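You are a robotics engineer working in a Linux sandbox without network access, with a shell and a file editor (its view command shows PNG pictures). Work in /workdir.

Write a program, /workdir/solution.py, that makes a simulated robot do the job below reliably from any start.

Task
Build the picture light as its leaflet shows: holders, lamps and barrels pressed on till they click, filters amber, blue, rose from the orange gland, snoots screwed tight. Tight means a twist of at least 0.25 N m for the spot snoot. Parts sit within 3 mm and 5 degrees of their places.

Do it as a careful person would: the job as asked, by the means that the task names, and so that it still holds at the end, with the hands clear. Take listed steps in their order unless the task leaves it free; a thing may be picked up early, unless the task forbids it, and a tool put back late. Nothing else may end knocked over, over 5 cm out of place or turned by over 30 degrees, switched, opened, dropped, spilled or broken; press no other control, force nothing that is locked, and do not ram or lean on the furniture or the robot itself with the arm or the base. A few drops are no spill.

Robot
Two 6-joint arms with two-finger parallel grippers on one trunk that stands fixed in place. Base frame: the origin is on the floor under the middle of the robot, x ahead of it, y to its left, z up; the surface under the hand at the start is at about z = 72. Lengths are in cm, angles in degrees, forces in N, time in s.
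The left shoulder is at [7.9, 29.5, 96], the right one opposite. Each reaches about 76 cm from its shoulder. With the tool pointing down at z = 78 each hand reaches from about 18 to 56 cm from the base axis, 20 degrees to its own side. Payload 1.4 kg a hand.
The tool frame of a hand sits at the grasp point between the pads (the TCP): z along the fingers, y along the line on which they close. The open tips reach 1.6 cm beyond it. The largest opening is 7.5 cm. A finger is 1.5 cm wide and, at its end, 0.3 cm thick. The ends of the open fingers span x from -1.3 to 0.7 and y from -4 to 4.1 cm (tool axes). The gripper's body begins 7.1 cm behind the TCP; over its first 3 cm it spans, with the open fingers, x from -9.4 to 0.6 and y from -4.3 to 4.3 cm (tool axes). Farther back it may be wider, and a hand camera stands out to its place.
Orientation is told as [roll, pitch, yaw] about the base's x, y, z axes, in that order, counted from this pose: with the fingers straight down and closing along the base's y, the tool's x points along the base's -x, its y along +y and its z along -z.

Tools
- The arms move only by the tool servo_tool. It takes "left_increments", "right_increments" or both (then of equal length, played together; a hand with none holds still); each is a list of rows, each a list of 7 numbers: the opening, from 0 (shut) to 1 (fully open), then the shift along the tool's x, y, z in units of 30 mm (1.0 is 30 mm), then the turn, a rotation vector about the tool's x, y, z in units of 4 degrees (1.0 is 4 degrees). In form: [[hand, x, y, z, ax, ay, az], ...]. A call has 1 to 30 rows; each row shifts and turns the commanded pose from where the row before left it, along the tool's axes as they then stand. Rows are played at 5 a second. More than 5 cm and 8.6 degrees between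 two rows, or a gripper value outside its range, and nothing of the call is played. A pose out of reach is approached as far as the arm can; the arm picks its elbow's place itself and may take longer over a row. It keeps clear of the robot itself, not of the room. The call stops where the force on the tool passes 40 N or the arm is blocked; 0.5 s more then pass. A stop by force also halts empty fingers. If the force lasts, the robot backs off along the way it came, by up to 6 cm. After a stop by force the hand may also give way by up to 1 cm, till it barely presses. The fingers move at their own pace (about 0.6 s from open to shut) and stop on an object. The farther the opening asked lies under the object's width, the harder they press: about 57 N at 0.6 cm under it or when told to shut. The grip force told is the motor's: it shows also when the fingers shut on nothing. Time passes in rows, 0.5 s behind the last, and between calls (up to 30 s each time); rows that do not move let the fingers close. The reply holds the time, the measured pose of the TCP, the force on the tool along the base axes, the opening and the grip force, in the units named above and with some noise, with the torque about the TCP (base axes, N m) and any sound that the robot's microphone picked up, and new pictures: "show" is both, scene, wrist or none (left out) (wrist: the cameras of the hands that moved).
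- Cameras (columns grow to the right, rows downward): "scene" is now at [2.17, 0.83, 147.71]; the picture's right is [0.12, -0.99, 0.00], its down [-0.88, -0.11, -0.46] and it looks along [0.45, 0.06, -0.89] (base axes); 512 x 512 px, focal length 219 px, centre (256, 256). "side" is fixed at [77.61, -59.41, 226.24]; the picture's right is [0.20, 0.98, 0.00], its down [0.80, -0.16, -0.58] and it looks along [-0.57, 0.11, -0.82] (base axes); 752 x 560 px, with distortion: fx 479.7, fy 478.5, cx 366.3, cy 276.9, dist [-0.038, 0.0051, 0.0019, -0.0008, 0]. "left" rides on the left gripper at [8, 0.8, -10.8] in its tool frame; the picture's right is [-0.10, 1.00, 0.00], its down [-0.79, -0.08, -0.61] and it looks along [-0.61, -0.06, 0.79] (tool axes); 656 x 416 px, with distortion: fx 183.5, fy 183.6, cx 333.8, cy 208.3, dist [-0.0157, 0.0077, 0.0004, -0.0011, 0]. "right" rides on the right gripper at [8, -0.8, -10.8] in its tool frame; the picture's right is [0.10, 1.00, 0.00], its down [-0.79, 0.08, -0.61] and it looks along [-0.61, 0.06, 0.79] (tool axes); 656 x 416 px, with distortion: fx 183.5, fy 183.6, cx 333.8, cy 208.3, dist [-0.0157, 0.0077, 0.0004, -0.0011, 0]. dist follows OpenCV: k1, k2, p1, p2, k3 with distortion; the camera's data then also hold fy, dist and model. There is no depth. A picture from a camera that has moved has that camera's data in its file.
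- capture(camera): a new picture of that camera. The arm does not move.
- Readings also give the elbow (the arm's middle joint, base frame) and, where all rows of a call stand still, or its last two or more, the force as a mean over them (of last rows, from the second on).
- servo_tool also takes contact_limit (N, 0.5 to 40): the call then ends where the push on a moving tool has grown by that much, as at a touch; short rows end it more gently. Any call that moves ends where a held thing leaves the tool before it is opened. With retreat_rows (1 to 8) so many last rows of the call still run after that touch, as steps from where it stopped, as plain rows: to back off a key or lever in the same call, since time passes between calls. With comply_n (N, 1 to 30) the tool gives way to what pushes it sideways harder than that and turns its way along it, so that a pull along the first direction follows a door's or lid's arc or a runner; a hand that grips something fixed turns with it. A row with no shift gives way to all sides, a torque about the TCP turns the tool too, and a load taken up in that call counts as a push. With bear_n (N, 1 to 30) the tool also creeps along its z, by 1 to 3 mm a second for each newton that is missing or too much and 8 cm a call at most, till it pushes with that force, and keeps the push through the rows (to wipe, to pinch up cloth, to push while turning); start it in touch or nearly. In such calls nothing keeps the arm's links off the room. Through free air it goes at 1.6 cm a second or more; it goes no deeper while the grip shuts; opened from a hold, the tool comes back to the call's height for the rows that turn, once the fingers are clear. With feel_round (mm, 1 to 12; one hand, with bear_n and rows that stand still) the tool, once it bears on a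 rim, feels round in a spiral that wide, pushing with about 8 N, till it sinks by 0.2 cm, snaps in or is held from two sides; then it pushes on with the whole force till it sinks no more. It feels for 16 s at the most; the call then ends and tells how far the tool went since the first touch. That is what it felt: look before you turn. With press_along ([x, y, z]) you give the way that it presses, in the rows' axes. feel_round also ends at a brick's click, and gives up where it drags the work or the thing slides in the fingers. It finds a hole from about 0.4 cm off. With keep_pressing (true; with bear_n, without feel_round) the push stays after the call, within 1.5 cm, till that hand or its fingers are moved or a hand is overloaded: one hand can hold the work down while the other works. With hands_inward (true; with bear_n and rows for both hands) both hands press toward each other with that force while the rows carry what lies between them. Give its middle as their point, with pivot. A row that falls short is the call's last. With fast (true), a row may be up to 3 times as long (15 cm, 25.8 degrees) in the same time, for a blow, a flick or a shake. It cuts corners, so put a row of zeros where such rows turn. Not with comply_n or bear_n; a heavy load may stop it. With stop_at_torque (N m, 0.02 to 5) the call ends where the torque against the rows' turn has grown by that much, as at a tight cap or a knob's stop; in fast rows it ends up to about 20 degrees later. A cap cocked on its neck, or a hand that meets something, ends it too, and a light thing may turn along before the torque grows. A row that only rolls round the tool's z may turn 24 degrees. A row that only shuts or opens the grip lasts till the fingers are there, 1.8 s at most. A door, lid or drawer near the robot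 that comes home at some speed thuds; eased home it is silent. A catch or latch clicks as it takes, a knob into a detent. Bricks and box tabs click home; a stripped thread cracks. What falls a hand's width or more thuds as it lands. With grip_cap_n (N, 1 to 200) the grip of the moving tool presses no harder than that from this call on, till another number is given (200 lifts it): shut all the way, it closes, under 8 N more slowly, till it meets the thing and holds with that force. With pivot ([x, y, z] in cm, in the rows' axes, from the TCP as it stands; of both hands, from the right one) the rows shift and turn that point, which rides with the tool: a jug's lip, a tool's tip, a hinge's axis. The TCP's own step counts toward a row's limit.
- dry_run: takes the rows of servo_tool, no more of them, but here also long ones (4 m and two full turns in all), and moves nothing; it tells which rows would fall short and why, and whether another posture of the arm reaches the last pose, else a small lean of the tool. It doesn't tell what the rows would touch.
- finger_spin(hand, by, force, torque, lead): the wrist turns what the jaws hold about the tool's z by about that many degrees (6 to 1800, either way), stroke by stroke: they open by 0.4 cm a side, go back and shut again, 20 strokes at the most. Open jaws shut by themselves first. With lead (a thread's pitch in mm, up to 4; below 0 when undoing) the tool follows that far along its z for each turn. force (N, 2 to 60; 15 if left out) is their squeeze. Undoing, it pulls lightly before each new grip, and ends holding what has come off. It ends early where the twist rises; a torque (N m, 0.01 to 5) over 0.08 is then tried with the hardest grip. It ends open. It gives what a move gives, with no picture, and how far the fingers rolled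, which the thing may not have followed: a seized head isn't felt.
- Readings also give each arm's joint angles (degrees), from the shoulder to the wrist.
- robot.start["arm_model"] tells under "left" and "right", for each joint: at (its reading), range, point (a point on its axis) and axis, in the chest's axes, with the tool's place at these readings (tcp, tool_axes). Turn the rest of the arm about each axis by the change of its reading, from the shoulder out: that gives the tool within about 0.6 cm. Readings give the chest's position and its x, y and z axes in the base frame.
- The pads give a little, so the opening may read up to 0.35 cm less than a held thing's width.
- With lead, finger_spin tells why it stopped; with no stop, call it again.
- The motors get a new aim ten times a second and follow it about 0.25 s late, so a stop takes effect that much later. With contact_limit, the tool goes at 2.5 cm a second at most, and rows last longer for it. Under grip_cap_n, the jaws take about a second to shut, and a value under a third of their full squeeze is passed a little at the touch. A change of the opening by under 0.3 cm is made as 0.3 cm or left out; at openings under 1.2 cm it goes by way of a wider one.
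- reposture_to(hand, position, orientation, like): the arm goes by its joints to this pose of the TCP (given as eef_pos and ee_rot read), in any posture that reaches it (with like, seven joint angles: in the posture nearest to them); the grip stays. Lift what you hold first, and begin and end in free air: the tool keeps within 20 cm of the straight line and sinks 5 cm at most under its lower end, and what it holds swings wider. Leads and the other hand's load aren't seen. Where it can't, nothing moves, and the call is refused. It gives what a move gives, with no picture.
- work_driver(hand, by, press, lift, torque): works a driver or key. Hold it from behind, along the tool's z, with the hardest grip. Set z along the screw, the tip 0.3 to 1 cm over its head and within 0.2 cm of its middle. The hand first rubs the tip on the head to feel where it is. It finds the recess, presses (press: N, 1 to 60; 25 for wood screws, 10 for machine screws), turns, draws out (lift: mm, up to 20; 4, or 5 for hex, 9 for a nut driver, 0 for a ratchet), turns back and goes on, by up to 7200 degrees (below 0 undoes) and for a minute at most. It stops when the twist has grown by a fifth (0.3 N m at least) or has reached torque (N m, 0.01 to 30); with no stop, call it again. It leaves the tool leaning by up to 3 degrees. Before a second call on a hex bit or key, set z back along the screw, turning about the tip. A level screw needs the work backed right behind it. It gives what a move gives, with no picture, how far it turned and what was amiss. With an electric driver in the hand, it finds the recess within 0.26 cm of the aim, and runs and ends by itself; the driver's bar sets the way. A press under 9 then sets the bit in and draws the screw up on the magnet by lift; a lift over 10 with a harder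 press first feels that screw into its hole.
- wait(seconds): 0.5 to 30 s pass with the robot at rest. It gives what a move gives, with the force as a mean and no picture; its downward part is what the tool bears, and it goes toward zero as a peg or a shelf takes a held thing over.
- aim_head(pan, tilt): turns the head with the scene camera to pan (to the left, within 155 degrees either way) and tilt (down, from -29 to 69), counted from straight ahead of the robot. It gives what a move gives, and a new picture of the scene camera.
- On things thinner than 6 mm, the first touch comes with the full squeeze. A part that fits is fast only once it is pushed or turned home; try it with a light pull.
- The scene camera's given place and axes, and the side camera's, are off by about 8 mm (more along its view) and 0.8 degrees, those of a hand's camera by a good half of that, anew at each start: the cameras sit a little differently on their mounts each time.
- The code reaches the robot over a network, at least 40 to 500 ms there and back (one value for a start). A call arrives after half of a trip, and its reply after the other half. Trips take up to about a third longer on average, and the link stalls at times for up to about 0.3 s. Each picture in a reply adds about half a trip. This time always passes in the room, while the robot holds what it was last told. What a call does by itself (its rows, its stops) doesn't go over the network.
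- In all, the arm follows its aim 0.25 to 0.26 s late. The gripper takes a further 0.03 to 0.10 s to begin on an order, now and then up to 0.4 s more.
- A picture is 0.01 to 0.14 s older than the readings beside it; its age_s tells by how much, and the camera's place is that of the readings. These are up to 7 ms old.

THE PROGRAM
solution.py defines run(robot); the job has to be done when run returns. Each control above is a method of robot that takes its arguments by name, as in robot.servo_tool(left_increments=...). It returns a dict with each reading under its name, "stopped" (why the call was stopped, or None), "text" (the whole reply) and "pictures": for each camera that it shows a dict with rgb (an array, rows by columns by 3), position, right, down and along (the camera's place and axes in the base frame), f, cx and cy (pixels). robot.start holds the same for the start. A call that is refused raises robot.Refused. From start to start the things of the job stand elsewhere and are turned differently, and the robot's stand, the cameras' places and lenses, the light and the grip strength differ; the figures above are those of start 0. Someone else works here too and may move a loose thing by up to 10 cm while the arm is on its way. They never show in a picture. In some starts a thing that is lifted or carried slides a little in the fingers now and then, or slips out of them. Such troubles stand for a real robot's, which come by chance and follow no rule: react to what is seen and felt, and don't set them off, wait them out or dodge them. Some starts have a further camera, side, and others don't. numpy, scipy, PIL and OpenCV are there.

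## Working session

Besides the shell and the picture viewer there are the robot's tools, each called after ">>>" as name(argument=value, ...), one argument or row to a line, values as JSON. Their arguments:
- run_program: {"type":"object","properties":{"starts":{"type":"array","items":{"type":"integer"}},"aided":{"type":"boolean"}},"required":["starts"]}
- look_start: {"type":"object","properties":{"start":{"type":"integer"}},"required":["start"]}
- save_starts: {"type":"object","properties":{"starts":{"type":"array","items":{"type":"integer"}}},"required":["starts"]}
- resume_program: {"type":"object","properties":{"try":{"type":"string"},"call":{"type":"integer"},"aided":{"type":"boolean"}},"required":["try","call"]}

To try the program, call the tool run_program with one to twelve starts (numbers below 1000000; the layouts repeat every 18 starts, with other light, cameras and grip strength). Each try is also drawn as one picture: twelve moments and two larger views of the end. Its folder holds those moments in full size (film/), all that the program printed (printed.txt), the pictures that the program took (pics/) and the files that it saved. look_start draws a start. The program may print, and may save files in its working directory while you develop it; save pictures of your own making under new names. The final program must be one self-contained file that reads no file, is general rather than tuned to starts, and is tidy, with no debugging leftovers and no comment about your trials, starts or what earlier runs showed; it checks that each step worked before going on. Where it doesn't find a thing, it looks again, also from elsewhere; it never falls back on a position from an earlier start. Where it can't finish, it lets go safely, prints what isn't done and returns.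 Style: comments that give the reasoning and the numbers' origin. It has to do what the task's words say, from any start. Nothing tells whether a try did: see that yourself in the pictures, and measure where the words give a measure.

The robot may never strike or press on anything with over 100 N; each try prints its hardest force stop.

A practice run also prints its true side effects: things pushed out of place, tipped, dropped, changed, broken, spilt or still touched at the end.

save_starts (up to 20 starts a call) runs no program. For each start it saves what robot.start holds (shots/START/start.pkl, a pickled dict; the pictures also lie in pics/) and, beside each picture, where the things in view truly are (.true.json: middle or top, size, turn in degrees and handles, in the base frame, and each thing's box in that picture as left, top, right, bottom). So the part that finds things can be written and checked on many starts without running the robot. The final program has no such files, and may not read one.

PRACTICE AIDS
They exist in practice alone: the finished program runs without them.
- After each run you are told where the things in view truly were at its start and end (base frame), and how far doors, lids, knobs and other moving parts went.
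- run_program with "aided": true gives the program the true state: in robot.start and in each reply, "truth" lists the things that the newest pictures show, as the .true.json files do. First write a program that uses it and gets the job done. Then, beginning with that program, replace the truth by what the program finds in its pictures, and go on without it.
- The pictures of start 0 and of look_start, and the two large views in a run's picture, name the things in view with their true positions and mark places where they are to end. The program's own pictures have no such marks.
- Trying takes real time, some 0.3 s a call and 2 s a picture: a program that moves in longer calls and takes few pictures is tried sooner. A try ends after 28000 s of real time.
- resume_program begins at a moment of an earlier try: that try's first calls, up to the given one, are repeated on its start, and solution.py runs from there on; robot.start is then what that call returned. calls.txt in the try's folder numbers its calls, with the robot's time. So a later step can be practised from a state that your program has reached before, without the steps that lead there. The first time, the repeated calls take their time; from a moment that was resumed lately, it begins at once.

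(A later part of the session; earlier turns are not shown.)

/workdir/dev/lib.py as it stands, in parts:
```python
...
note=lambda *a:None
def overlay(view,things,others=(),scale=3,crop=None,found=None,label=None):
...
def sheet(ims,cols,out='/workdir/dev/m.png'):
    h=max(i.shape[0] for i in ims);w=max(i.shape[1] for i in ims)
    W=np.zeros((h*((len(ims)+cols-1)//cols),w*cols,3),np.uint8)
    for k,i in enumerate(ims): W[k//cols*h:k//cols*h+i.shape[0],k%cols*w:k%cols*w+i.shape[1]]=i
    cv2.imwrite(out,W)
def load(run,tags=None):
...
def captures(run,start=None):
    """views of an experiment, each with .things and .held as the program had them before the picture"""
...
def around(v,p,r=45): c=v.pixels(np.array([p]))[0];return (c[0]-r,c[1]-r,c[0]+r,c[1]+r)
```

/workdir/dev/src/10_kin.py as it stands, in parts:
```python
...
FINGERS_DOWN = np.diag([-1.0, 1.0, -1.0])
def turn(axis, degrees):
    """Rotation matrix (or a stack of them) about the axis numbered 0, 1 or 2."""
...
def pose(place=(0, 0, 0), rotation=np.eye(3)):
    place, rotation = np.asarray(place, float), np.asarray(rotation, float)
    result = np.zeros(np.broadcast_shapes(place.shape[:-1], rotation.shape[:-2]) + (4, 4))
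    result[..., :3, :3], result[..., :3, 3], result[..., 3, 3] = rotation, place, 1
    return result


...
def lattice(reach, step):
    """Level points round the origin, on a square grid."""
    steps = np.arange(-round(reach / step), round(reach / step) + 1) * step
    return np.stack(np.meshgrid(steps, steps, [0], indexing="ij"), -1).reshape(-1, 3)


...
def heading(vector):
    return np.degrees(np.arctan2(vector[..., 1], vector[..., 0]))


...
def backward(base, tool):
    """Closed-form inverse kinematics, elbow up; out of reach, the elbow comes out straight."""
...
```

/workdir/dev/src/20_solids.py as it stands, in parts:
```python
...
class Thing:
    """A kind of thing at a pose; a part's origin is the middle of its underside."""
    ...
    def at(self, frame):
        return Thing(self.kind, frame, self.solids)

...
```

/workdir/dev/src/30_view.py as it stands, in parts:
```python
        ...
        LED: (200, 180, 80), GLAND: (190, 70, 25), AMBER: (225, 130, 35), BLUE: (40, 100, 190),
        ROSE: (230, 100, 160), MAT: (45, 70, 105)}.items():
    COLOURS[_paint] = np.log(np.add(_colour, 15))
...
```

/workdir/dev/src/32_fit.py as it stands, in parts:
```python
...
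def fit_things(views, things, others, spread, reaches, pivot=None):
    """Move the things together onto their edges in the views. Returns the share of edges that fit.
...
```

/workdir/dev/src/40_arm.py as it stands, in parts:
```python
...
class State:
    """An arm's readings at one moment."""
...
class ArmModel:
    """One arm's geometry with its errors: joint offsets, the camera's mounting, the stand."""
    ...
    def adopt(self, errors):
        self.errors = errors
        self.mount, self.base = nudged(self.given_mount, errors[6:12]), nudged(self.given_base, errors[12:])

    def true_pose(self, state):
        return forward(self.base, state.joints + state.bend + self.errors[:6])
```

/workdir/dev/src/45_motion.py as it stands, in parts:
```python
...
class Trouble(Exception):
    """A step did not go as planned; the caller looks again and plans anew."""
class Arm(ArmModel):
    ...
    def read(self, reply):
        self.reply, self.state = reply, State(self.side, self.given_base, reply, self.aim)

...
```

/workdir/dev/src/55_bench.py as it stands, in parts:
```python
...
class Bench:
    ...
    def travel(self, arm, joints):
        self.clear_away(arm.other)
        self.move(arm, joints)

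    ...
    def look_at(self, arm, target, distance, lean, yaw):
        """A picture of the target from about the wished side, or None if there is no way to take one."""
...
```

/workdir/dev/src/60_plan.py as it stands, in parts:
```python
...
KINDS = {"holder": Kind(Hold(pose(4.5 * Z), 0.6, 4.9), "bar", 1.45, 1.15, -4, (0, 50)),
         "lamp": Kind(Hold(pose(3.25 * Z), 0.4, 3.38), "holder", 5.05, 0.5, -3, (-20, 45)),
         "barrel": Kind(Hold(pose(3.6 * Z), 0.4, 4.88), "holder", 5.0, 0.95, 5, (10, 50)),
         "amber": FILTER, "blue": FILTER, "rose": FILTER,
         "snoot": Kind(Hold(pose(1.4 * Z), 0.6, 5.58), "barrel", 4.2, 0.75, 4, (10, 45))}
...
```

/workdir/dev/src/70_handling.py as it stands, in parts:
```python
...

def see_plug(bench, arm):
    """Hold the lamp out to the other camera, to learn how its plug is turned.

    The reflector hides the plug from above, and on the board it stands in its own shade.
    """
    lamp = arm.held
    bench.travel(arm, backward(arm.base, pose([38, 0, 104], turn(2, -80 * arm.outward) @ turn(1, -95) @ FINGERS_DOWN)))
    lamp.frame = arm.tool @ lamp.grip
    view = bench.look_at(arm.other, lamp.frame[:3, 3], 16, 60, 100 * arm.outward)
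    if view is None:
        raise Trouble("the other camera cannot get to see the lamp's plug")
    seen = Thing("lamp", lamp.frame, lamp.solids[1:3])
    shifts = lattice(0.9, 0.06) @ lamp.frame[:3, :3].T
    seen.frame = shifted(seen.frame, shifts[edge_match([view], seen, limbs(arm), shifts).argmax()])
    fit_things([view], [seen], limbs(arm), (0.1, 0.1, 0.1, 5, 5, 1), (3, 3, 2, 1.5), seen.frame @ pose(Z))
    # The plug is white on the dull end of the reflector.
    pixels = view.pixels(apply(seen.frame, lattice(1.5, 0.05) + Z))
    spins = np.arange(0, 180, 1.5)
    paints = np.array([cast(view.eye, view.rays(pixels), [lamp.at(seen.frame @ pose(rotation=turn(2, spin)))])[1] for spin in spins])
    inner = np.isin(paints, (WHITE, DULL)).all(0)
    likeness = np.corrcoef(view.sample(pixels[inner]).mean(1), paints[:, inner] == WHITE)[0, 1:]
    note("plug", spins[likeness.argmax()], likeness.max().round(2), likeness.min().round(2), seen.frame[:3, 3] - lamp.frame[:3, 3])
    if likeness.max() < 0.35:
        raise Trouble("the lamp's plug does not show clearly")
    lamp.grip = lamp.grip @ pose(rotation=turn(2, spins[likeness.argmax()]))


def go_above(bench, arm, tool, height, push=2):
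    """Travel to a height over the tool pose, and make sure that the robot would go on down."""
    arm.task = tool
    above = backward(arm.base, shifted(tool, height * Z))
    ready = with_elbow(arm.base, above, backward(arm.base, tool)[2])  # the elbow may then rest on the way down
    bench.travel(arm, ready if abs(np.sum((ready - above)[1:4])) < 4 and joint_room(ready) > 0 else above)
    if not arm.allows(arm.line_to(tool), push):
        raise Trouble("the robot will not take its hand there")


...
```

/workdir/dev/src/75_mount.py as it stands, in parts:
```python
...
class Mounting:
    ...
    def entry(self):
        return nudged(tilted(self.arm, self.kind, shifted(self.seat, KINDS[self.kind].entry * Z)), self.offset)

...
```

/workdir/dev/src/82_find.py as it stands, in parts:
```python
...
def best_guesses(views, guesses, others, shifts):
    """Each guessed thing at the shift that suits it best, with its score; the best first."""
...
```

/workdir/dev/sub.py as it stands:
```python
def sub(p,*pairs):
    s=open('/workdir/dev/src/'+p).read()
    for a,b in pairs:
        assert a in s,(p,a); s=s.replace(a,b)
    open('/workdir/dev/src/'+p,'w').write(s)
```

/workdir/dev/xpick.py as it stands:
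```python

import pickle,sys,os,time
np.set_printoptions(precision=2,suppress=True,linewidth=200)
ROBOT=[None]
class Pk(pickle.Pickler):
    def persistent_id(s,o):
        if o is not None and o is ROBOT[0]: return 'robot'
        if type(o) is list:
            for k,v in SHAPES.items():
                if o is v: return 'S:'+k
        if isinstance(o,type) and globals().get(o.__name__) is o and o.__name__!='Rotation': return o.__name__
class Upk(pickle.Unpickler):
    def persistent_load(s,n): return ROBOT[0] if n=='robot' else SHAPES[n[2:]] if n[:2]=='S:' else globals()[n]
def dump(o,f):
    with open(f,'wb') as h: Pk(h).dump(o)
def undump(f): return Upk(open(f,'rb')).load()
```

```bash
cd /workdir; cut -c1-210 runs/038_start36/out.txt | grep -v "held \|hover\|press 14\|straight" | head -170
```

```text
[121 0s] FETCH holder [45.8  -9.58 76.03] tilt 0 slot 1 right cost 0.3 lean 5.0 width 4.9
[127 207s] seen [0.77] [ 0.    0.03 -0.01] [ 0.16 -0.    0.2 ]
[128 212s] reach [0.24 0.09 0.26] step [ 0.01  1.47  0.   -1.01 -0.   -0.01] lag [-0.29  1.63 -0.19 -0.26 -0.05  0.42] lean [ 0.49 -0.77  0.21]
[129 216s] reach [-0.03  0.04 -0.01] step [ 0.01  1.31  0.   -0.9  -0.   -0.01] lag [-0.03  1.34 -0.05 -0.56  0.03 -0.45] lean [ 0.11 -0.19 -0.18]
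[130 218s] width 4.86
[132 219s] MOUNT holder 1 cost 0.2 spin 180
[136 223s] bar 0.98
[140 228s] bar 0.98
[142 232s] peck 0 aim [0. 0. 0.] reached [-0.5   0.39 -0.04] chance 0.26 holder[34.7, 4.7, 78.8] y-88 t4
[145 237s]   | servo_tool heard: snap
[145 237s] press 22 [-0.17  0.01 -0.18] [ 1.17  1.52 18.65] True
[146 239s] unloaded [-0.02  0.02 -0.02] [-2.73 -3.09 -0.12]
[148 243s] CHECKPOINT n1 call 148
[148 243s] FETCH holder [ 22.36 -23.19  76.12] tilt 0 slot 2 right cost 0.7 lean 5.0 width 4.9
[152 248s] seen [0.71] [-0.01  0.04 -0.02] [-0.   -0.02 -0.68]
[153 253s] reach [-0.77 -0.34 -0.35] step [ 0.02  3.93  0.   -2.69 -0.   -0.02] lag [ 0.64  0.87  0.11 -0.54 -0.72 -0.81] lean [-0.27  1.34 -0.23]
[154 256s] reach [-0.24 -0.09 -0.13] step [ 0.01  3.52  0.   -2.42 -0.   -0.01] lag [ 0.44  0.51  0.1  -0.87 -0.68 -0.69] lean [ 0.17 -0.14 -0.1 ]
[155 258s] width 4.89
[157 260s] MOUNT holder 2 cost 0.1 spin 180
[161 263s] bar 0.97
[164 267s] bar 0.96
[166 270s] peck 0 aim [0. 0. 0.] reached [-0.57  0.86 -1.38] chance 0.43 holder[35.0, -6.2, 78.6] y-89 t4
[169 276s] press 22 [-0.11 -0.07  0.35] [ 0.99  1.4  19.56] False
[170 277s]   | servo_tool heard: snap
[170 277s] press 28 [-0.18 -0.01 -0.07] [-0.36  0.53 22.77] True
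[171 279s] unloaded [-0.12  0.05  0.07] [-1.   -0.26  0.79]
[173 283s] CHECKPOINT n2 call 173
[173 283s] FETCH holder [ 40.78 -37.8   73.78] tilt 67 slot 0 right cost 11.4 lean -65.0 width 4.9
[177 304s] seen [0.67] [ 0.01 -0.01 -0.03] [-0.08  0.01  0.15]
[178 308s] reach [ 0.15 -0.02  0.23] step [ 0.01  2.42  0.   -1.97 -0.   -0.01] lag [ 0.33  1.38 -0.18 -0.47 -0.01 -0.12] lean [-0.14 -1.    0.13]
[179 312s] reach [-0.09 -0.09  0.03] step [ 0.01  1.75  0.   -1.44 -0.   -0.01] lag [ 0.14  1.22 -0.03 -0.75 -0.01 -0.69] lean [-0.05 -0.49 -0.14]
[180 313s] width 4.89
[182 315s] stop? 11.0 inf [ 27.   -16.35  74.03] 68
[187 322s] put down [-0.19 -0.22 -0.33]
[190 326s] seen [0.78] [-0.15 -0.09 -0.08] [-0.05 -0.02  0.81]
[190 326s] FETCH holder [ 26.69 -19.41  75.07] tilt 67 slot 0 right cost 8.0 lean 35.0 width 4.9
[194 351s] seen [0.79] [-0.09  0.09 -0.06] [-0.08  0.01 -0.3 ]
[195 355s] reach [-0.5   0.03 -0.21] step [-0.03  4.32  0.   -4.17 -0.    0.04] lag [ 0.33  0.66 -0.17 -1.01  0.84  0.16] lean [-0.05  0.87  0.49]
[196 358s] reach [-0.01 -0.1  -0.03] step [-0.02  2.9   0.   -2.83 -0.    0.03] lag [ 0.11  1.05 -0.07 -0.82  0.84 -0.72] lean [-0.28 -0.24 -0.07]
[197 360s] width 4.89
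[199 362s] stop? 7.0 inf [26.66 -1.11 73.2 ] 0
[205 374s] put down [-0.02  0.02 -0.01]
[208 378s] seen [0.79] [ 0.03  0.   -0.05] [ 0.02  0.03 -2.31]
[208 378s] FETCH holder [26.68 -1.09 76.12] tilt 0 slot 0 left cost 0.4 lean 5.0 width 4.9
[214 387s] seen [0.76] [ 0.12 -0.03 -0.03] [-0.06 -0.09  2.16]
[215 391s] reach [ 0.13 -0.28  0.04] step [-0.02  2.28  0.   -1.58  0.    0.02] lag [ 0.33  1.18  0.1  -0.27  0.06  0.28] lean [-1.26 -0.73  0.38]
[216 395s] reach [-0.1   0.1  -0.09] step [-0.01  1.57  0.   -1.1   0.    0.01] lag [ 0.04  1.04 -0.05 -0.74  0.03 -0.42] lean [-0.33 -0.22 -0.32]
[217 397s] width 4.89
[219 399s] MOUNT holder 0 cost 0.2 spin 0
[223 405s] bar 0.95
[227 410s] bar 0.88
[232 418s] peck 0 aim [0.4 0.  0. ] reached [-0.33 -0.11 -3.02] chance 0.79 holder[34.5, 16.1, 78.5] y91 t5
[235 424s]   | servo_tool heard: snap
[235 424s] press 22 [-0.09  0.07  0.01] [ 0.21 -0.27 17.46] True
[236 426s] unloaded [-0.09 -0.03  0.07] [-0.06 -0.22  0.39]
[238 430s] CHECKPOINT n3 call 238
[238 430s] FETCH lamp [25.91 22.78 74.9 ] tilt 4 slot 1 left cost 0.5 lean 5.0 width 3.38
[242 439s] seen [0.54] [ 0.05 -0.07  0.  ] [ 0.   -0.02  0.  ]
[243 443s] reach [-0.68  0.13 -0.37] step [-0.02  3.74  0.   -2.85 -0.    0.02] lag [ 0.48  0.73  0.02 -0.11 -0.37  0.02] lean [ 0.07  0.84 -0.21]
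[244 446s] reach [ 0.18 -0.04 -0.03] step [-0.01  2.65  0.   -2.03 -0.    0.01] lag [ 0.41  0.86  0.05 -0.2   0.35 -0.06] lean [-0.29 -1.42 -0.05]
[245 448s] width 3.4
[252 461s] plug 144.0 0.35 -0.01 [-0.17 -0.07  0.96]
[252 461s] TROUBLE the lamp's plug does not show clearly
[259 472s] plug 6.0 0.69 0.08 [-0.45 -0.1   0.37]
[259 472s] MOUNT lamp 1 cost 0.2 spin 180
[265 484s] bar 0.94
[265 484s] stack 0.95 [ 0.84 -0.28  0.28] [ 0.06 -0.07 -0.01]
[268 488s] bar 0.92
[268 488s] stack 0.97 [ 0.39 -0.82  0.1 ] [ 0.08 -0.13 -0.  ]
[272 494s] peck 0 aim [ 0.  -0.4  0. ] reached [ 0.66 -0.21 -3.77] chance 0.68 holder[34.9, 4.9, 77.6] y-89 t1 t lamp[34.8, 4.9, 81.7] y92 t5
[275 500s]   | servo_tool heard: snap
[275 500s] press 22 [-0.06  0.09 -0.18] [ 0.9   0.9  19.97] True
[276 502s] unloaded [-0.   -0.03 -0.05] [0.78 0.83 2.96]
[278 506s] CHECKPOINT n4 call 278
[278 506s] FETCH lamp [47.53 29.67 74.69] tilt 0 slot 2 left cost 0.5 lean 15.0 width 3.38
[282 511s] seen [0.5] [ 0.13 -0.04 -0.  ] [0.01 0.   0.  ]
[283 515s] reach [ 0.28 -0.03  0.32] step [-0.    1.73  0.   -1.34  0.    0.  ] lag [ 0.04  1.28  0.07 -0.3   0.02 -0.4 ] lean [ 0.04 -1.16 -0.32]
[284 519s] reach [ 0.27 -0.09  0.28] step [-0.    1.53  0.   -1.19  0.    0.  ] lag [ 0.06  1.52 -0.08 -0.09 -0.02  0.14] lean [-0.14 -1.17  0.47]
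[285 523s] reach [-0.05 -0.04 -0.06] step [-0.    1.53  0.   -1.19  0.    0.  ] lag [ 0.05  1.22 -0.03 -0.48 -0.03 -0.62] lean [ 0.04 -0.34 -0.1 ]
[286 525s] width 3.35
[293 536s] plug 63.0 0.75 0.02 [-0.63 -0.09 -0.17]
[293 536s] MOUNT lamp 2 cost 0.8 spin 180
[299 548s] bar 0.88
[299 548s] stack 0.97 [-0.48 -0.75 -0.42] [ 0.07 -0.04 -0.  ]
[302 552s] bar 0.85
[302 552s] stack 0.95 [-0.41 -1.08 -0.16] [ 0.1  -0.03  0.  ]
[307 560s] peck 0 aim [ 0.  -0.4  0. ] reached [-0.3  -0.84  1.91] chance 0.15 holder[35.1, -6.1, 77.6] y-89 t0 t lamp[35.2, -5.9, 82.1] y89 t5
[311 567s]   | servo_tool heard: snap
[311 567s] press 22 [-0.36 -0.   -0.1 ] [-0.92  2.65 19.63] True
[312 569s] unloaded [-0.23 -0.08  0.12] [-0.32  0.85  2.77]
[314 573s] CHECKPOINT n5 call 314
[314 573s] FETCH lamp [21.99 16.68 74.96] tilt 0 slot 0 left cost 0.7 lean -5.0 width 3.38
[318 577s] seen [0.53] [ 0.14 -0.09 -0.  ] [ 0.01  0.02 -0.  ]
[319 581s] reach [-0.42  0.14 -0.21] step [-0.02  3.22  0.   -2.48 -0.    0.02] lag [ 0.5   0.86  0.6  -0.41 -0.48 -0.73] lean [ 0.33  0.68 -0.13]
[320 584s] reach [-0.02  0.08 -0.1 ] step [-0.01  2.48  0.   -1.92 -0.    0.01] lag [ 0.44  0.84 -0.03 -0.37  0.27 -0.6 ] lean [ 0.14 -0.45 -0.24]
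[321 586s] width 3.35
[328 599s] plug 160.5 0.36 -0.11 [-0.67 -0.04  0.63]
[328 599s] MOUNT lamp 0 cost 0.1 spin 180
[334 610s] bar 0.91
[334 610s] stack 0.93 [-0.77  0.31 -0.01] [ 0.01 -0.1  -0.01]
[337 614s] bar 0.86
[337 614s] stack 0.94 [-2.42  0.41  0.19] [ 0.01 -0.14 -0.  ]
[340 619s] peck 0 aim [0. 0. 0.] reached [1.6  0.02 0.32] chance 0.09 holder[34.7, 15.9, 77.6] y92 t1 t lamp[34.7, 16.0, 81.9] y98 t4
[345 627s] peck 1 aim [0.   0.   0.28] reached [-0.21  0.09  1.75] chance 0.19 holder[34.7, 15.9, 77.6] y92 t0 t lamp[34.5, 15.9, 82.1] y100 t3
[349 634s] peck 2 aim [0.4  0.4  0.81] reached [0.9  0.36 0.27] chance 0.31 holder[34.7, 15.9, 77.6] y92 t0 t lamp[34.6, 16.0, 81.9] y99 t3
[352 639s] press 22 [-0.03 -0.05  0.42] [-0.15  0.24 19.8 ] False
[353 640s] press 28 [-0.12 -0.09  0.38] [-0.17  0.93 25.79] False
[354 642s] press 33 [-0.44  0.09 -0.04] [ 0.41  0.36 28.73] False
[355 644s] press 37 [-0.4   0.19 -0.08] [ 0.33 -0.2  32.63] False
[356 646s] unloaded [ 0.04 -0.    0.53] [-0.44 -0.29  3.97]
[361 654s] peck 3 aim [0.   0.4  0.62] reached [1.24 0.38 0.4 ] chance 0.19 holder[34.6, 15.9, 77.6] y93 t0 t lamp[34.6, 16.0, 82.0] y100 t4
[363 656s] bar 0.83
[363 656s] stack 0.89 [-2.13  0.23  0.4 ] [-0.02 -0.12 -0.  ]
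[367 662s] peck 4 aim [0.   0.4  0.57] reached [1.58 0.46 0.44] chance 0.06 holder[34.6, 15.9, 77.6] y93 t0 t lamp[34.6, 16.0, 81.9] y99 t4
[371 669s] peck 5 aim [0.   0.4  0.54] reached [0.21 0.29 1.95] chance 0.07 holder[34.6, 15.9, 77.6] y92 t0 t lamp[34.5, 15.9, 82.1] y98 t3
[376 678s] peck 6 aim [0.   0.4  0.73] reached [0.4  0.02 2.11] chance 0.11 holder[34.6, 15.9, 77.6] y92 t0 t lamp[34.5, 15.9, 82.1] y102 t4
[380 684s] peck 7 aim [0.   0.8  0.91] reached [ 1.42  0.86 -0.04] chance 0.11 holder[34.7, 15.9, 77.6] y93 t0 t lamp[34.6, 16.0, 81.9] y96 t3
[382 686s] bar 0.85
[382 686s] stack 0.94 [-2.11  0.41  0.54] [-0.01 -0.12 -0.  ]
[385 691s] peck 8 aim [0.   0.8  0.78] reached [1.63 0.91 0.87] chance 0.09 holder[34.6, 15.9, 77.6] y92 t0 t lamp[34.6, 15.9, 82.0] y101 t4
[388 696s] peck 9 aim [0.   0.8  0.79] reached [1.18 0.45 0.76] chance 0.16 holder[34.6, 15.9, 77.6] y92 t0 t lamp[34.6, 16.0, 82.0] y101 t4
[393 705s] peck 10 aim [0.   0.8  0.78] reached [ 1.15  1.15 -2.89] chance 0.63 holder[34.6, 15.9, 77.6] y92 t0 t lamp[34.6, 16.0, 81.6] y95 t2
[396 710s] press 22 [-0.01  0.04  0.04] [ 0.73 -0.33 20.13] False
[397 712s]   | servo_tool heard: snap
[397 712s] press 28 [-0.14  0.04 -0.13] [ 0.22 -1.07 24.79] True
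[398 713s] unloaded [0.1  0.13 0.05] [-0.51 -1.18  4.09]
[400 718s] CHECKPOINT n6 call 400
[400 718s] FETCH barrel [ 46.11 -23.64  75.64] tilt 0 slot 2 right cost 0.2 lean 15.0 width 4.88
[406 727s] seen [0.75] [ 0.04  0.01 -0.07] [0.01 0.25 0.  ]
[407 732s] reach [ 0.28 -0.08  0.26] step [ 0.01  1.76  0.   -1.29 -0.   -0.01] lag [ 0.13  1.44 -0.15 -0.32 -0.56 -0.  ] lean [ 0.19 -1.32 -0.17]
[408 736s] reach [0.11 0.03 0.06] step [ 0.    1.56  0.   -1.15 -0.   -0.  ] lag [ 0.29  1.26  0.09 -0.56  0.07 -0.03] lean [ 0.07 -0.83  0.07]
[409 737s] width 4.89
[411 739s] MOUNT barrel 1 cost 0.1 spin 130
[415 743s] bar 0.9
[415 743s] stack 0.88 [ 0.18  0.25 -0.  ] [ 0.01 -0.   -0.  ]
[423 755s] bar 0.93
[423 755s] stack 0.97 [1.   0.12 0.  ] [0.03 0.05 0.  ]
[425 758s] peck 0 aim [0. 0. 0.] reached [ 6.69  7.12 24.05] chance 0.0 holder[34.9, 4.9, 77.6] y-88 t0 barrel[35.6, 5.7, 85.6] y-75 t5
[431 768s] peck 1 aim [ 0.  0. -0.] reached [ 8.29  8.32 22.62] chance 0.0 holder[34.9, 4.9, 77.6] y-89 t0 barrel[35.6, 5.8, 85.5] y-76 t8
[437 778s] peck 2 aim [0. 0. 0.] reached [ 0.69 -0.54  4.15] chance 0.03 holder[34.9, 4.9, 77.6] y-89 t0 barrel[34.9, 5.0, 83.5] y-76 t12
[440 783s] peck 3 aim [-0.4   0.    1.51] reached [-0.24  0.21  4.26] chance 0.05 holder[34.9, 4.9, 77.6] y-89 t0 barrel[34.8, 5.1, 83.5] y-75 t12
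[442 785s] bar 0.99
[442 785s] stack 0.96 [1.33 0.03 0.06] [ 0.02  0.03 -0.  ]
[444 789s] peck 4 aim [-1.6 -2.8  3.4] reached [-0.64 -2.42  4.97] chance 0.06 holder[34.9, 4.9, 77.6] y-89 t0 barrel[35.2, 5.1, 83.5] y-76 t11
[448 797s] press 22 [-0.58 -0.67  0.55] [-0.33 -0.72 20.95] False
[449 798s] press 28 [-0.87 -0.95 -0.01] [ 0.2  -0.49 25.  ] False
[450 800s] press 33 [-1.   -0.98 -0.11] [ 1.32  0.13 29.13] False
[451 802s]   | servo_tool stopped in row 5 (right hand): the arm was blocked; the commanded pose is now the measured one
[453 803s] TROUBLE stopped in row 5 (right hand): the arm was blocked; the commanded pose is now the measured one
[454 807s] MOUNT barrel 2 cost 0.3 spin 130
[458 809s] bar 0.94
[458 809s] stack 0.84 [ 0.96 -0.1   0.13] [-0.    0.09  0.01]
[467 823s] bar 0.98
[467 823s] stack 0.95 [ 0.64  1.33 -0.  ] [0.03 0.09 0.01]
[472 831s] peck 0 aim [0. 0. 0.] reached [-3.88 -2.97  2.41] chance 0.01 holder[35.2, -6.0, 77.7] y-88 t2 barrel[35.1, -6.1, 83.3] y-77 t5
[475 836s] peck 1 aim [ 0.   -0.4   0.07] reached [-0.26 -0.06 -1.64] chance 0.65 holder[35.2, -6.0, 77.7] y-88 t1 barrel[35.4, -5.9, 82.8] y-77 t4
[478 842s] press 22 [-0.55 -0.24  0.16] [ 0.94  0.73 18.64] False
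[479 843s]   | servo_tool heard: snap
[479 843s] press 28 [-0.69 -0.46 -0.33] [ 1.15  1.12 22.45] True
[480 845s] unloaded [-0.16  0.    0.02] [0.7  0.69 1.58]
[482 849s] CHECKPOINT n7 call 482
[482 849s] FETCH barrel [ 35.87 -19.95  75.65] tilt 0 slot 1 right cost 0.7 lean 25.0 width 4.88
[486 852s] seen [0.66] [ 0.04  0.07 -0.06] [-0.26  0.23  0.  ]
[487 856s] reach [-0.76 -0.35 -0.48] step [ 0.01  3.13  0.   -2.35 -0.01 -0.01] lag [ 0.44  0.9   0.3  -0.95 -0.52 -0.06] lean [-0.51  1.36 -0.12]
[488 860s] reach [ 0.08 -0.04 -0.04] step [ 0.01  2.34  0.   -1.78 -0.   -0.01] lag [ 0.4   0.98 -0.09 -0.4   0.05 -0.04] lean [ 0.23 -0.9  -0.07]
[489 862s] width 4.83
[491 864s] MOUNT barrel 1 cost 0.5 spin 160
[495 869s] bar 1.0
[495 869s] stack 0.88 [-0.07 -0.12 -0.  ] [ 0.    0.09 -0.  ]
[502 879s] bar 1.0
```

```bash
cd /workdir; cut -c1-200 runs/038_start36/out.txt | grep -v "hover\|press 14" | awk -F'[[ ]' '$2>=495' | head -90
```

```text
[495 869s] held barrel [1.02 0.95] lean 26.3 moved [0.01 0.   0.01]
[495 869s] bar 1.0
[495 869s] stack 0.88 [-0.07 -0.12 -0.  ] [ 0.    0.09 -0.  ]
[502 879s] held barrel [1.07 0.98] lean 26.3 moved [-0. -0.  0.]
[502 879s] bar 1.0
[502 879s] stack 0.94 [0.81 0.66 0.3 ] [-0.03  0.2   0.01]
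[504 883s] peck 0 aim [0. 0. 0.] reached [ 3.58  7.47 24.3 ] chance 0.0 holder[34.9, 4.9, 77.6] y-89 t0 barrel[35.3, 5.8, 85.6] y-119 t5
[510 893s] peck 1 aim [0. 0. 0.] reached [ 4.15  7.05 24.26] chance 0.0 holder[34.9, 4.9, 77.6] y-89 t0 barrel[35.4, 5.8, 85.5] y-119 t6
[516 903s] peck 2 aim [0. 0. 0.] reached [ 0.81 -1.07 -3.39] chance 0.91 holder[34.9, 4.9, 77.6] y-89 t0 barrel[35.1, 5.1, 82.7] y-122 t7
[517 905s] straight [ 0.2  -0.18  0.  ] [ 0.04 -0.08  0.43] [3.68 3.8  6.4 ]
[519 908s] press 22 [-0.22 -0.38 -0.08] [ 0.5   0.51 19.16] False
[520 909s]   | servo_tool heard: snap
[520 909s] press 28 [-0.42 -0.56 -0.52] [-0.13  0.27 23.67] True
[521 911s] unloaded [ 0.16 -0.14 -0.01] [-0.25  0.39  1.49]
[523 915s] CHECKPOINT n8 call 523
[523 915s] FETCH barrel [ 18.69 -14.27  75.68] tilt 0 slot 0 right cost 5.1 lean -5.0 width 4.88
[527 924s] seen [0.04] [ 0.21  0.31 -0.  ] [-0.  0.  0.]
[527 924s] TROUBLE the barrel is not where it was
[536 934s] on socket? 0 0.15
[580 984s] FETCH barrel [ 18.71 -14.27  75.72] tilt 0 slot 0 left cost 5.2 lean -5.0 width 4.88
[580 984s] TROUBLE no clear way leads there
[580 984s] FETCH barrel [ 18.71 -14.27  75.72] tilt 0 slot 0 right cost 8.4 lean -25.0 width 4.88
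[594 1000s] TROUBLE no clear way leads there
[594 1000s] FETCH barrel [ 18.71 -14.27  75.72] tilt 0 slot 0 left cost 9.2 lean -5.0 width 4.88
[598 1011s] seen [0.02] [-0.64 -0.81 -0.  ] [-0.  0. -0.]
[598 1011s] TROUBLE the barrel is not where it was
[609 1027s] on socket? 0 0.13
[653 1081s] FETCH barrel [ 18.72 -14.28  75.72] tilt 0 slot 0 right cost 11.3 lean -5.0 width 4.88
[659 1095s] seen [0.02] [ 0.31  0.05 -0.  ] [-0.  0.  0.]
[659 1095s] TROUBLE the barrel is not where it was
[668 1105s] on socket? 0 0.14
[712 1154s] FETCH barrel [ 18.71 -14.26  75.66] tilt 0 slot 0 left cost 12.8 lean -15.0 width 4.88
[712 1154s] TROUBLE no clear way leads there
[712 1154s] FETCH barrel [ 18.71 -14.26  75.66] tilt 0 slot 0 right cost 14.5 lean -25.0 width 4.88
[726 1171s] TROUBLE no clear way leads there
[726 1171s] FETCH barrel [ 18.71 -14.26  75.66] tilt 0 slot 0 left cost 16.7 lean -5.0 width 4.88
[730 1182s] seen [0.04] [-0.28 -0.52 -0.  ] [ 0. -0. -0.]
[730 1182s] TROUBLE the barrel is not where it was
[741 1199s] on socket? 0 0.28
[785 1253s] FETCH barrel [ 18.72 -14.26  75.66] tilt 0 slot 0 right cost 17.7 lean -5.0 width 4.88
[791 1267s] seen [0.01] [ 0.08 -0.11 -0.  ] [ 0. -0. -0.]
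[791 1267s] TROUBLE the barrel is not where it was
[791 1267s] GAVE UP barrel
[791 1267s] real 1783 cpu 194
```

```bash
cd /workdir; cat > dev/t41.py <<'E'
exec(open('/workdir/dev/lib.py').read())
run,start,c0=sys.argv[1],sys.argv[2],int(sys.argv[3]);V=captures(run,start if start!='-' else None);ims=[]
for c in map(int,sys.argv[4:]):
    v=min(V,key=lambda v:abs(v.i+c0-c));ims.append(overlay(v,[t for t in v.things if t.kind in KINDS or t.kind=='bar']+[v.held]*bool(v.held),v.things,scale=1,label=str(v.i+c0)))
sheet(ims,2)
E
OMP_NUM_THREADS=1 python3 dev/t41.py 038_start36 033_start36 121 527 598 252 259 293 328
```

```text
(no output)
```

View /workdir/dev/m.png

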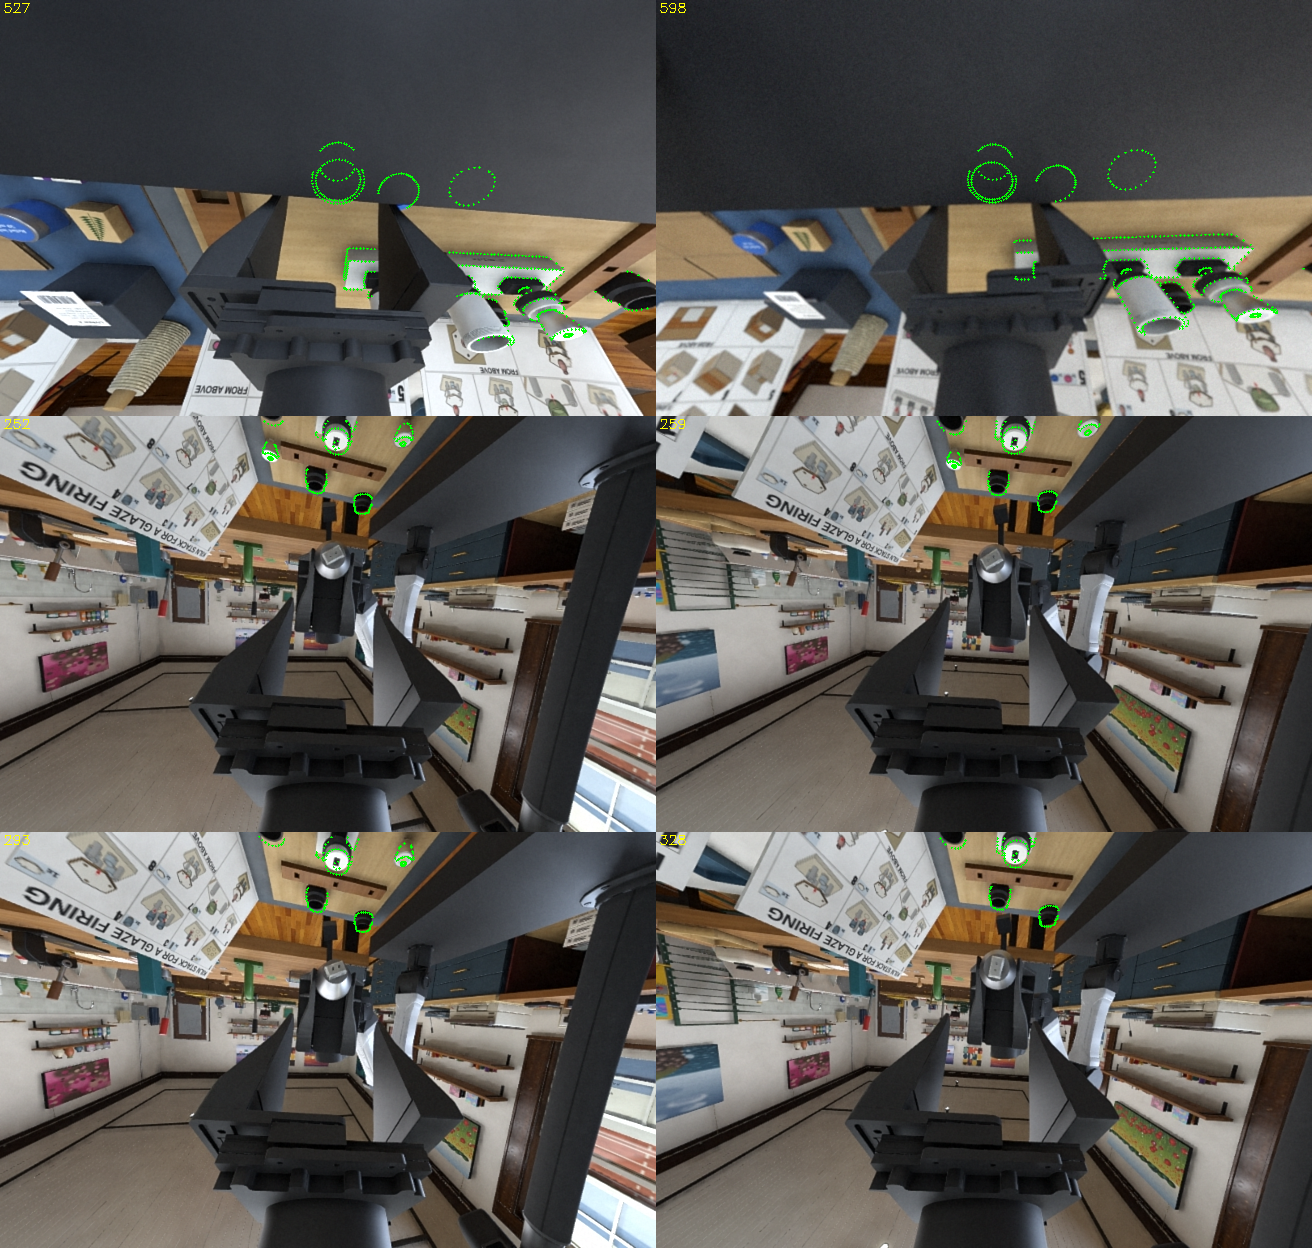

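```bash
cd /workdir; cat > dev/t42.py <<'E'
exec(open('/workdir/dev/lib.py').read())
V=captures('038_start36','033_start36');ims=[]
for c in (252,259,293,328):
    v=min(V,key=lambda v:abs(v.i+121-c));ims.append(overlay(v,[],scale=6,crop=(308,115,368,175),label=str(c)))
sheet(ims,4)
E
OMP_NUM_THREADS=1 python3 dev/t42.py
```

```text
(no output)
```

View /workdir/dev/m.png

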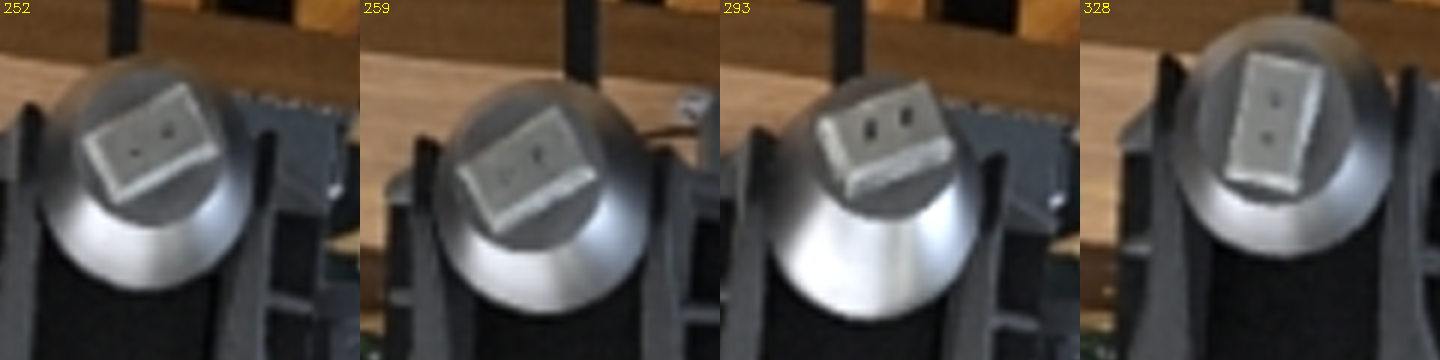

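```bash
cd /workdir; cat > /tmp/e.py <<'E'
exec(open('/workdir/dev/sub.py').read())
s=open('/workdir/dev/src/70_handling.py').read()
a=s.index('def see_plug');b=s.index('def go_above')
s=s[:a]+'''def plug_turn(view, lamp):
    """How well the lamp's plug shows, white on the dull end of the reflector, and how far it is turned."""
    end = Thing("lamp", lamp.frame, lamp.solids[:2])
    guesses = [end.at(end.frame @ pose(rotation=turn(2, spin))) for spin in range(0, 180, 6)]
    score, end = best_guesses([view], guesses, [], lattice(1.2, 0.06) @ end.frame[:3, :3].T)[0]
    fit_things([view], [end], [], (0.1, 0.1, 0.5, 2, 2, 5), (2, 1.5, 1.5), end.frame @ pose(Z))
    return score, heading(end.frame[:3, 0] @ lamp.frame[:3, :3])


def see_plug(bench, arm):
    """Hold the lamp out to the other camera, to learn how its plug is turned.

    The reflector hides the plug from above, and on the board it stands in its own shade.
    """
    lamp = arm.held
    bench.travel(arm, backward(arm.base, pose([38, 0, 104], turn(2, -80 * arm.outward) @ turn(1, -95) @ FINGERS_DOWN)))
    lamp.frame = arm.tool @ lamp.grip
    view = bench.look_at(arm.other, lamp.frame[:3, 3], 16, 60, 100 * arm.outward)
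    score, spin = plug_turn(view, lamp) if view else (0, 0)
    note("plug", round(score, 2), round(spin, 1))
    if score < 0.2:
        raise Trouble("the lamp's plug does not show clearly")
    lamp.grip = lamp.grip @ pose(rotation=turn(2, spin))


'''+s[b:]
open('/workdir/dev/src/70_handling.py','w').write(s)
sub('30_view.py',('MAT: (45, 70, 105)}','DULL: (110, 110, 110), MAT: (45, 70, 105)}'))
E
python3 /tmp/e.py; cat > dev/t42.py <<'E'
exec(open('/workdir/dev/lib.py').read())
ims=[]
for run,start in zip(sys.argv[1::2],sys.argv[2::2]):
  log=pickle.load(open('/workdir/runs/'+run+'/log.pkl','rb'));st=pickle.load(open('/workdir/runs/'+start+'/log.pkl','rb'))[0]['rep']
  for v in captures(run,start):
    S=v.entry['state'];o='left' if v.arm.side=='right' else 'right'
    if o in S['held'] and S['held'][o][0]=='lamp':
        last=[e for e in log[:v.i] if 'left_eef_pos' in e['rep']][-1];a=ArmModel(o,st);a.adopt(S['errors'][o]);a.base=S['base'][o]
        lamp=Thing('lamp',a.true_pose(State(o,a.given_base,last['rep'],last['aim'][o]))@S['held'][o][1])
        end = Thing("lamp", lamp.frame, lamp.solids[:2])
        G=best_guesses([v],[end.at(end.frame @ pose(rotation=turn(2, spin))) for spin in range(0, 180, 6)], [], lattice(1.2, 0.06) @ end.frame[:3, :3].T)
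        e=G[0][1];fit_things([v], [e], [], (0.1, 0.1, 0.5, 2, 2, 5), (2, 1.5, 1.5), e.frame @ pose(Z))
        print(run,v.i,np.round(plug_turn(v,lamp),2),[(round(s,2),int(heading(g.frame[:3,0]@lamp.frame[:3,:3]))) for s,g in G[1:8]],(e.frame[:3,3]-lamp.frame[:3,3]).round(1))
        ims.append(overlay(v,[e],scale=5,crop=around(v,e.middle,25),label=str(v.i)))
sheet(ims,6)
E
OMP_NUM_THREADS=1 python3 dev/t42.py 038_start36 033_start36; ls runs | sed -n 20,80p | tr '\n' ' '
```

```text
038_start36 131 [0.52 6.28] [(np.float64(0.5), 11), (np.float64(0.5), 0), (np.float64(0.45), 173), (np.float64(0.44), 125), (np.float64(0.43), 167), (np.float64(0.43), 17), (np.float64(0.43), 131)] [-0.4 -0.   0.2]
038_start36 138 [0.54 8.91] [(np.float64(0.52), 5), (np.float64(0.5), 0), (np.float64(0.5), 17), (np.float64(0.49), 173), (np.float64(0.43), 167), (np.float64(0.42), 23), (np.float64(0.42), 30)] [-0.5 -0.   0.2]
038_start36 172 [ 0.49 59.84] [(np.float64(0.48), 54), (np.float64(0.48), 78), (np.float64(0.48), 66), (np.float64(0.46), 84), (np.float64(0.46), 48), (np.float64(0.46), 72), (np.float64(0.44), 90)] [-0.5 -0.  -0.1]
038_start36 207 [  0.49 166.66] [(np.float64(0.48), 173), (np.float64(0.46), 167), (np.float64(0.46), 5), (np.float64(0.45), 0), (np.float64(0.45), 155), (np.float64(0.42), 11), (np.float64(0.41), 149)] [-0.6 -0.4  0. ]
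011_start31 011_start32 011_start33 011_start34 011_start35 012_start0 013_start0 014_start0 015_start0 016_start0 017_start0 018_start0 019_start0 020_start0 021_start0 022_start0 023_start0 024_start0 025_start0 026_start0 027_start0 028_start0 029_start0 030_start0 031_start0 032_start0 033_start36 033_start37 033_start38 033_start39 033_start40 033_start41 033_start42 033_start43 033_start44 034_start36 035_start36 036_start0 036_start18 036_start3 037_start36 038_start36 
```

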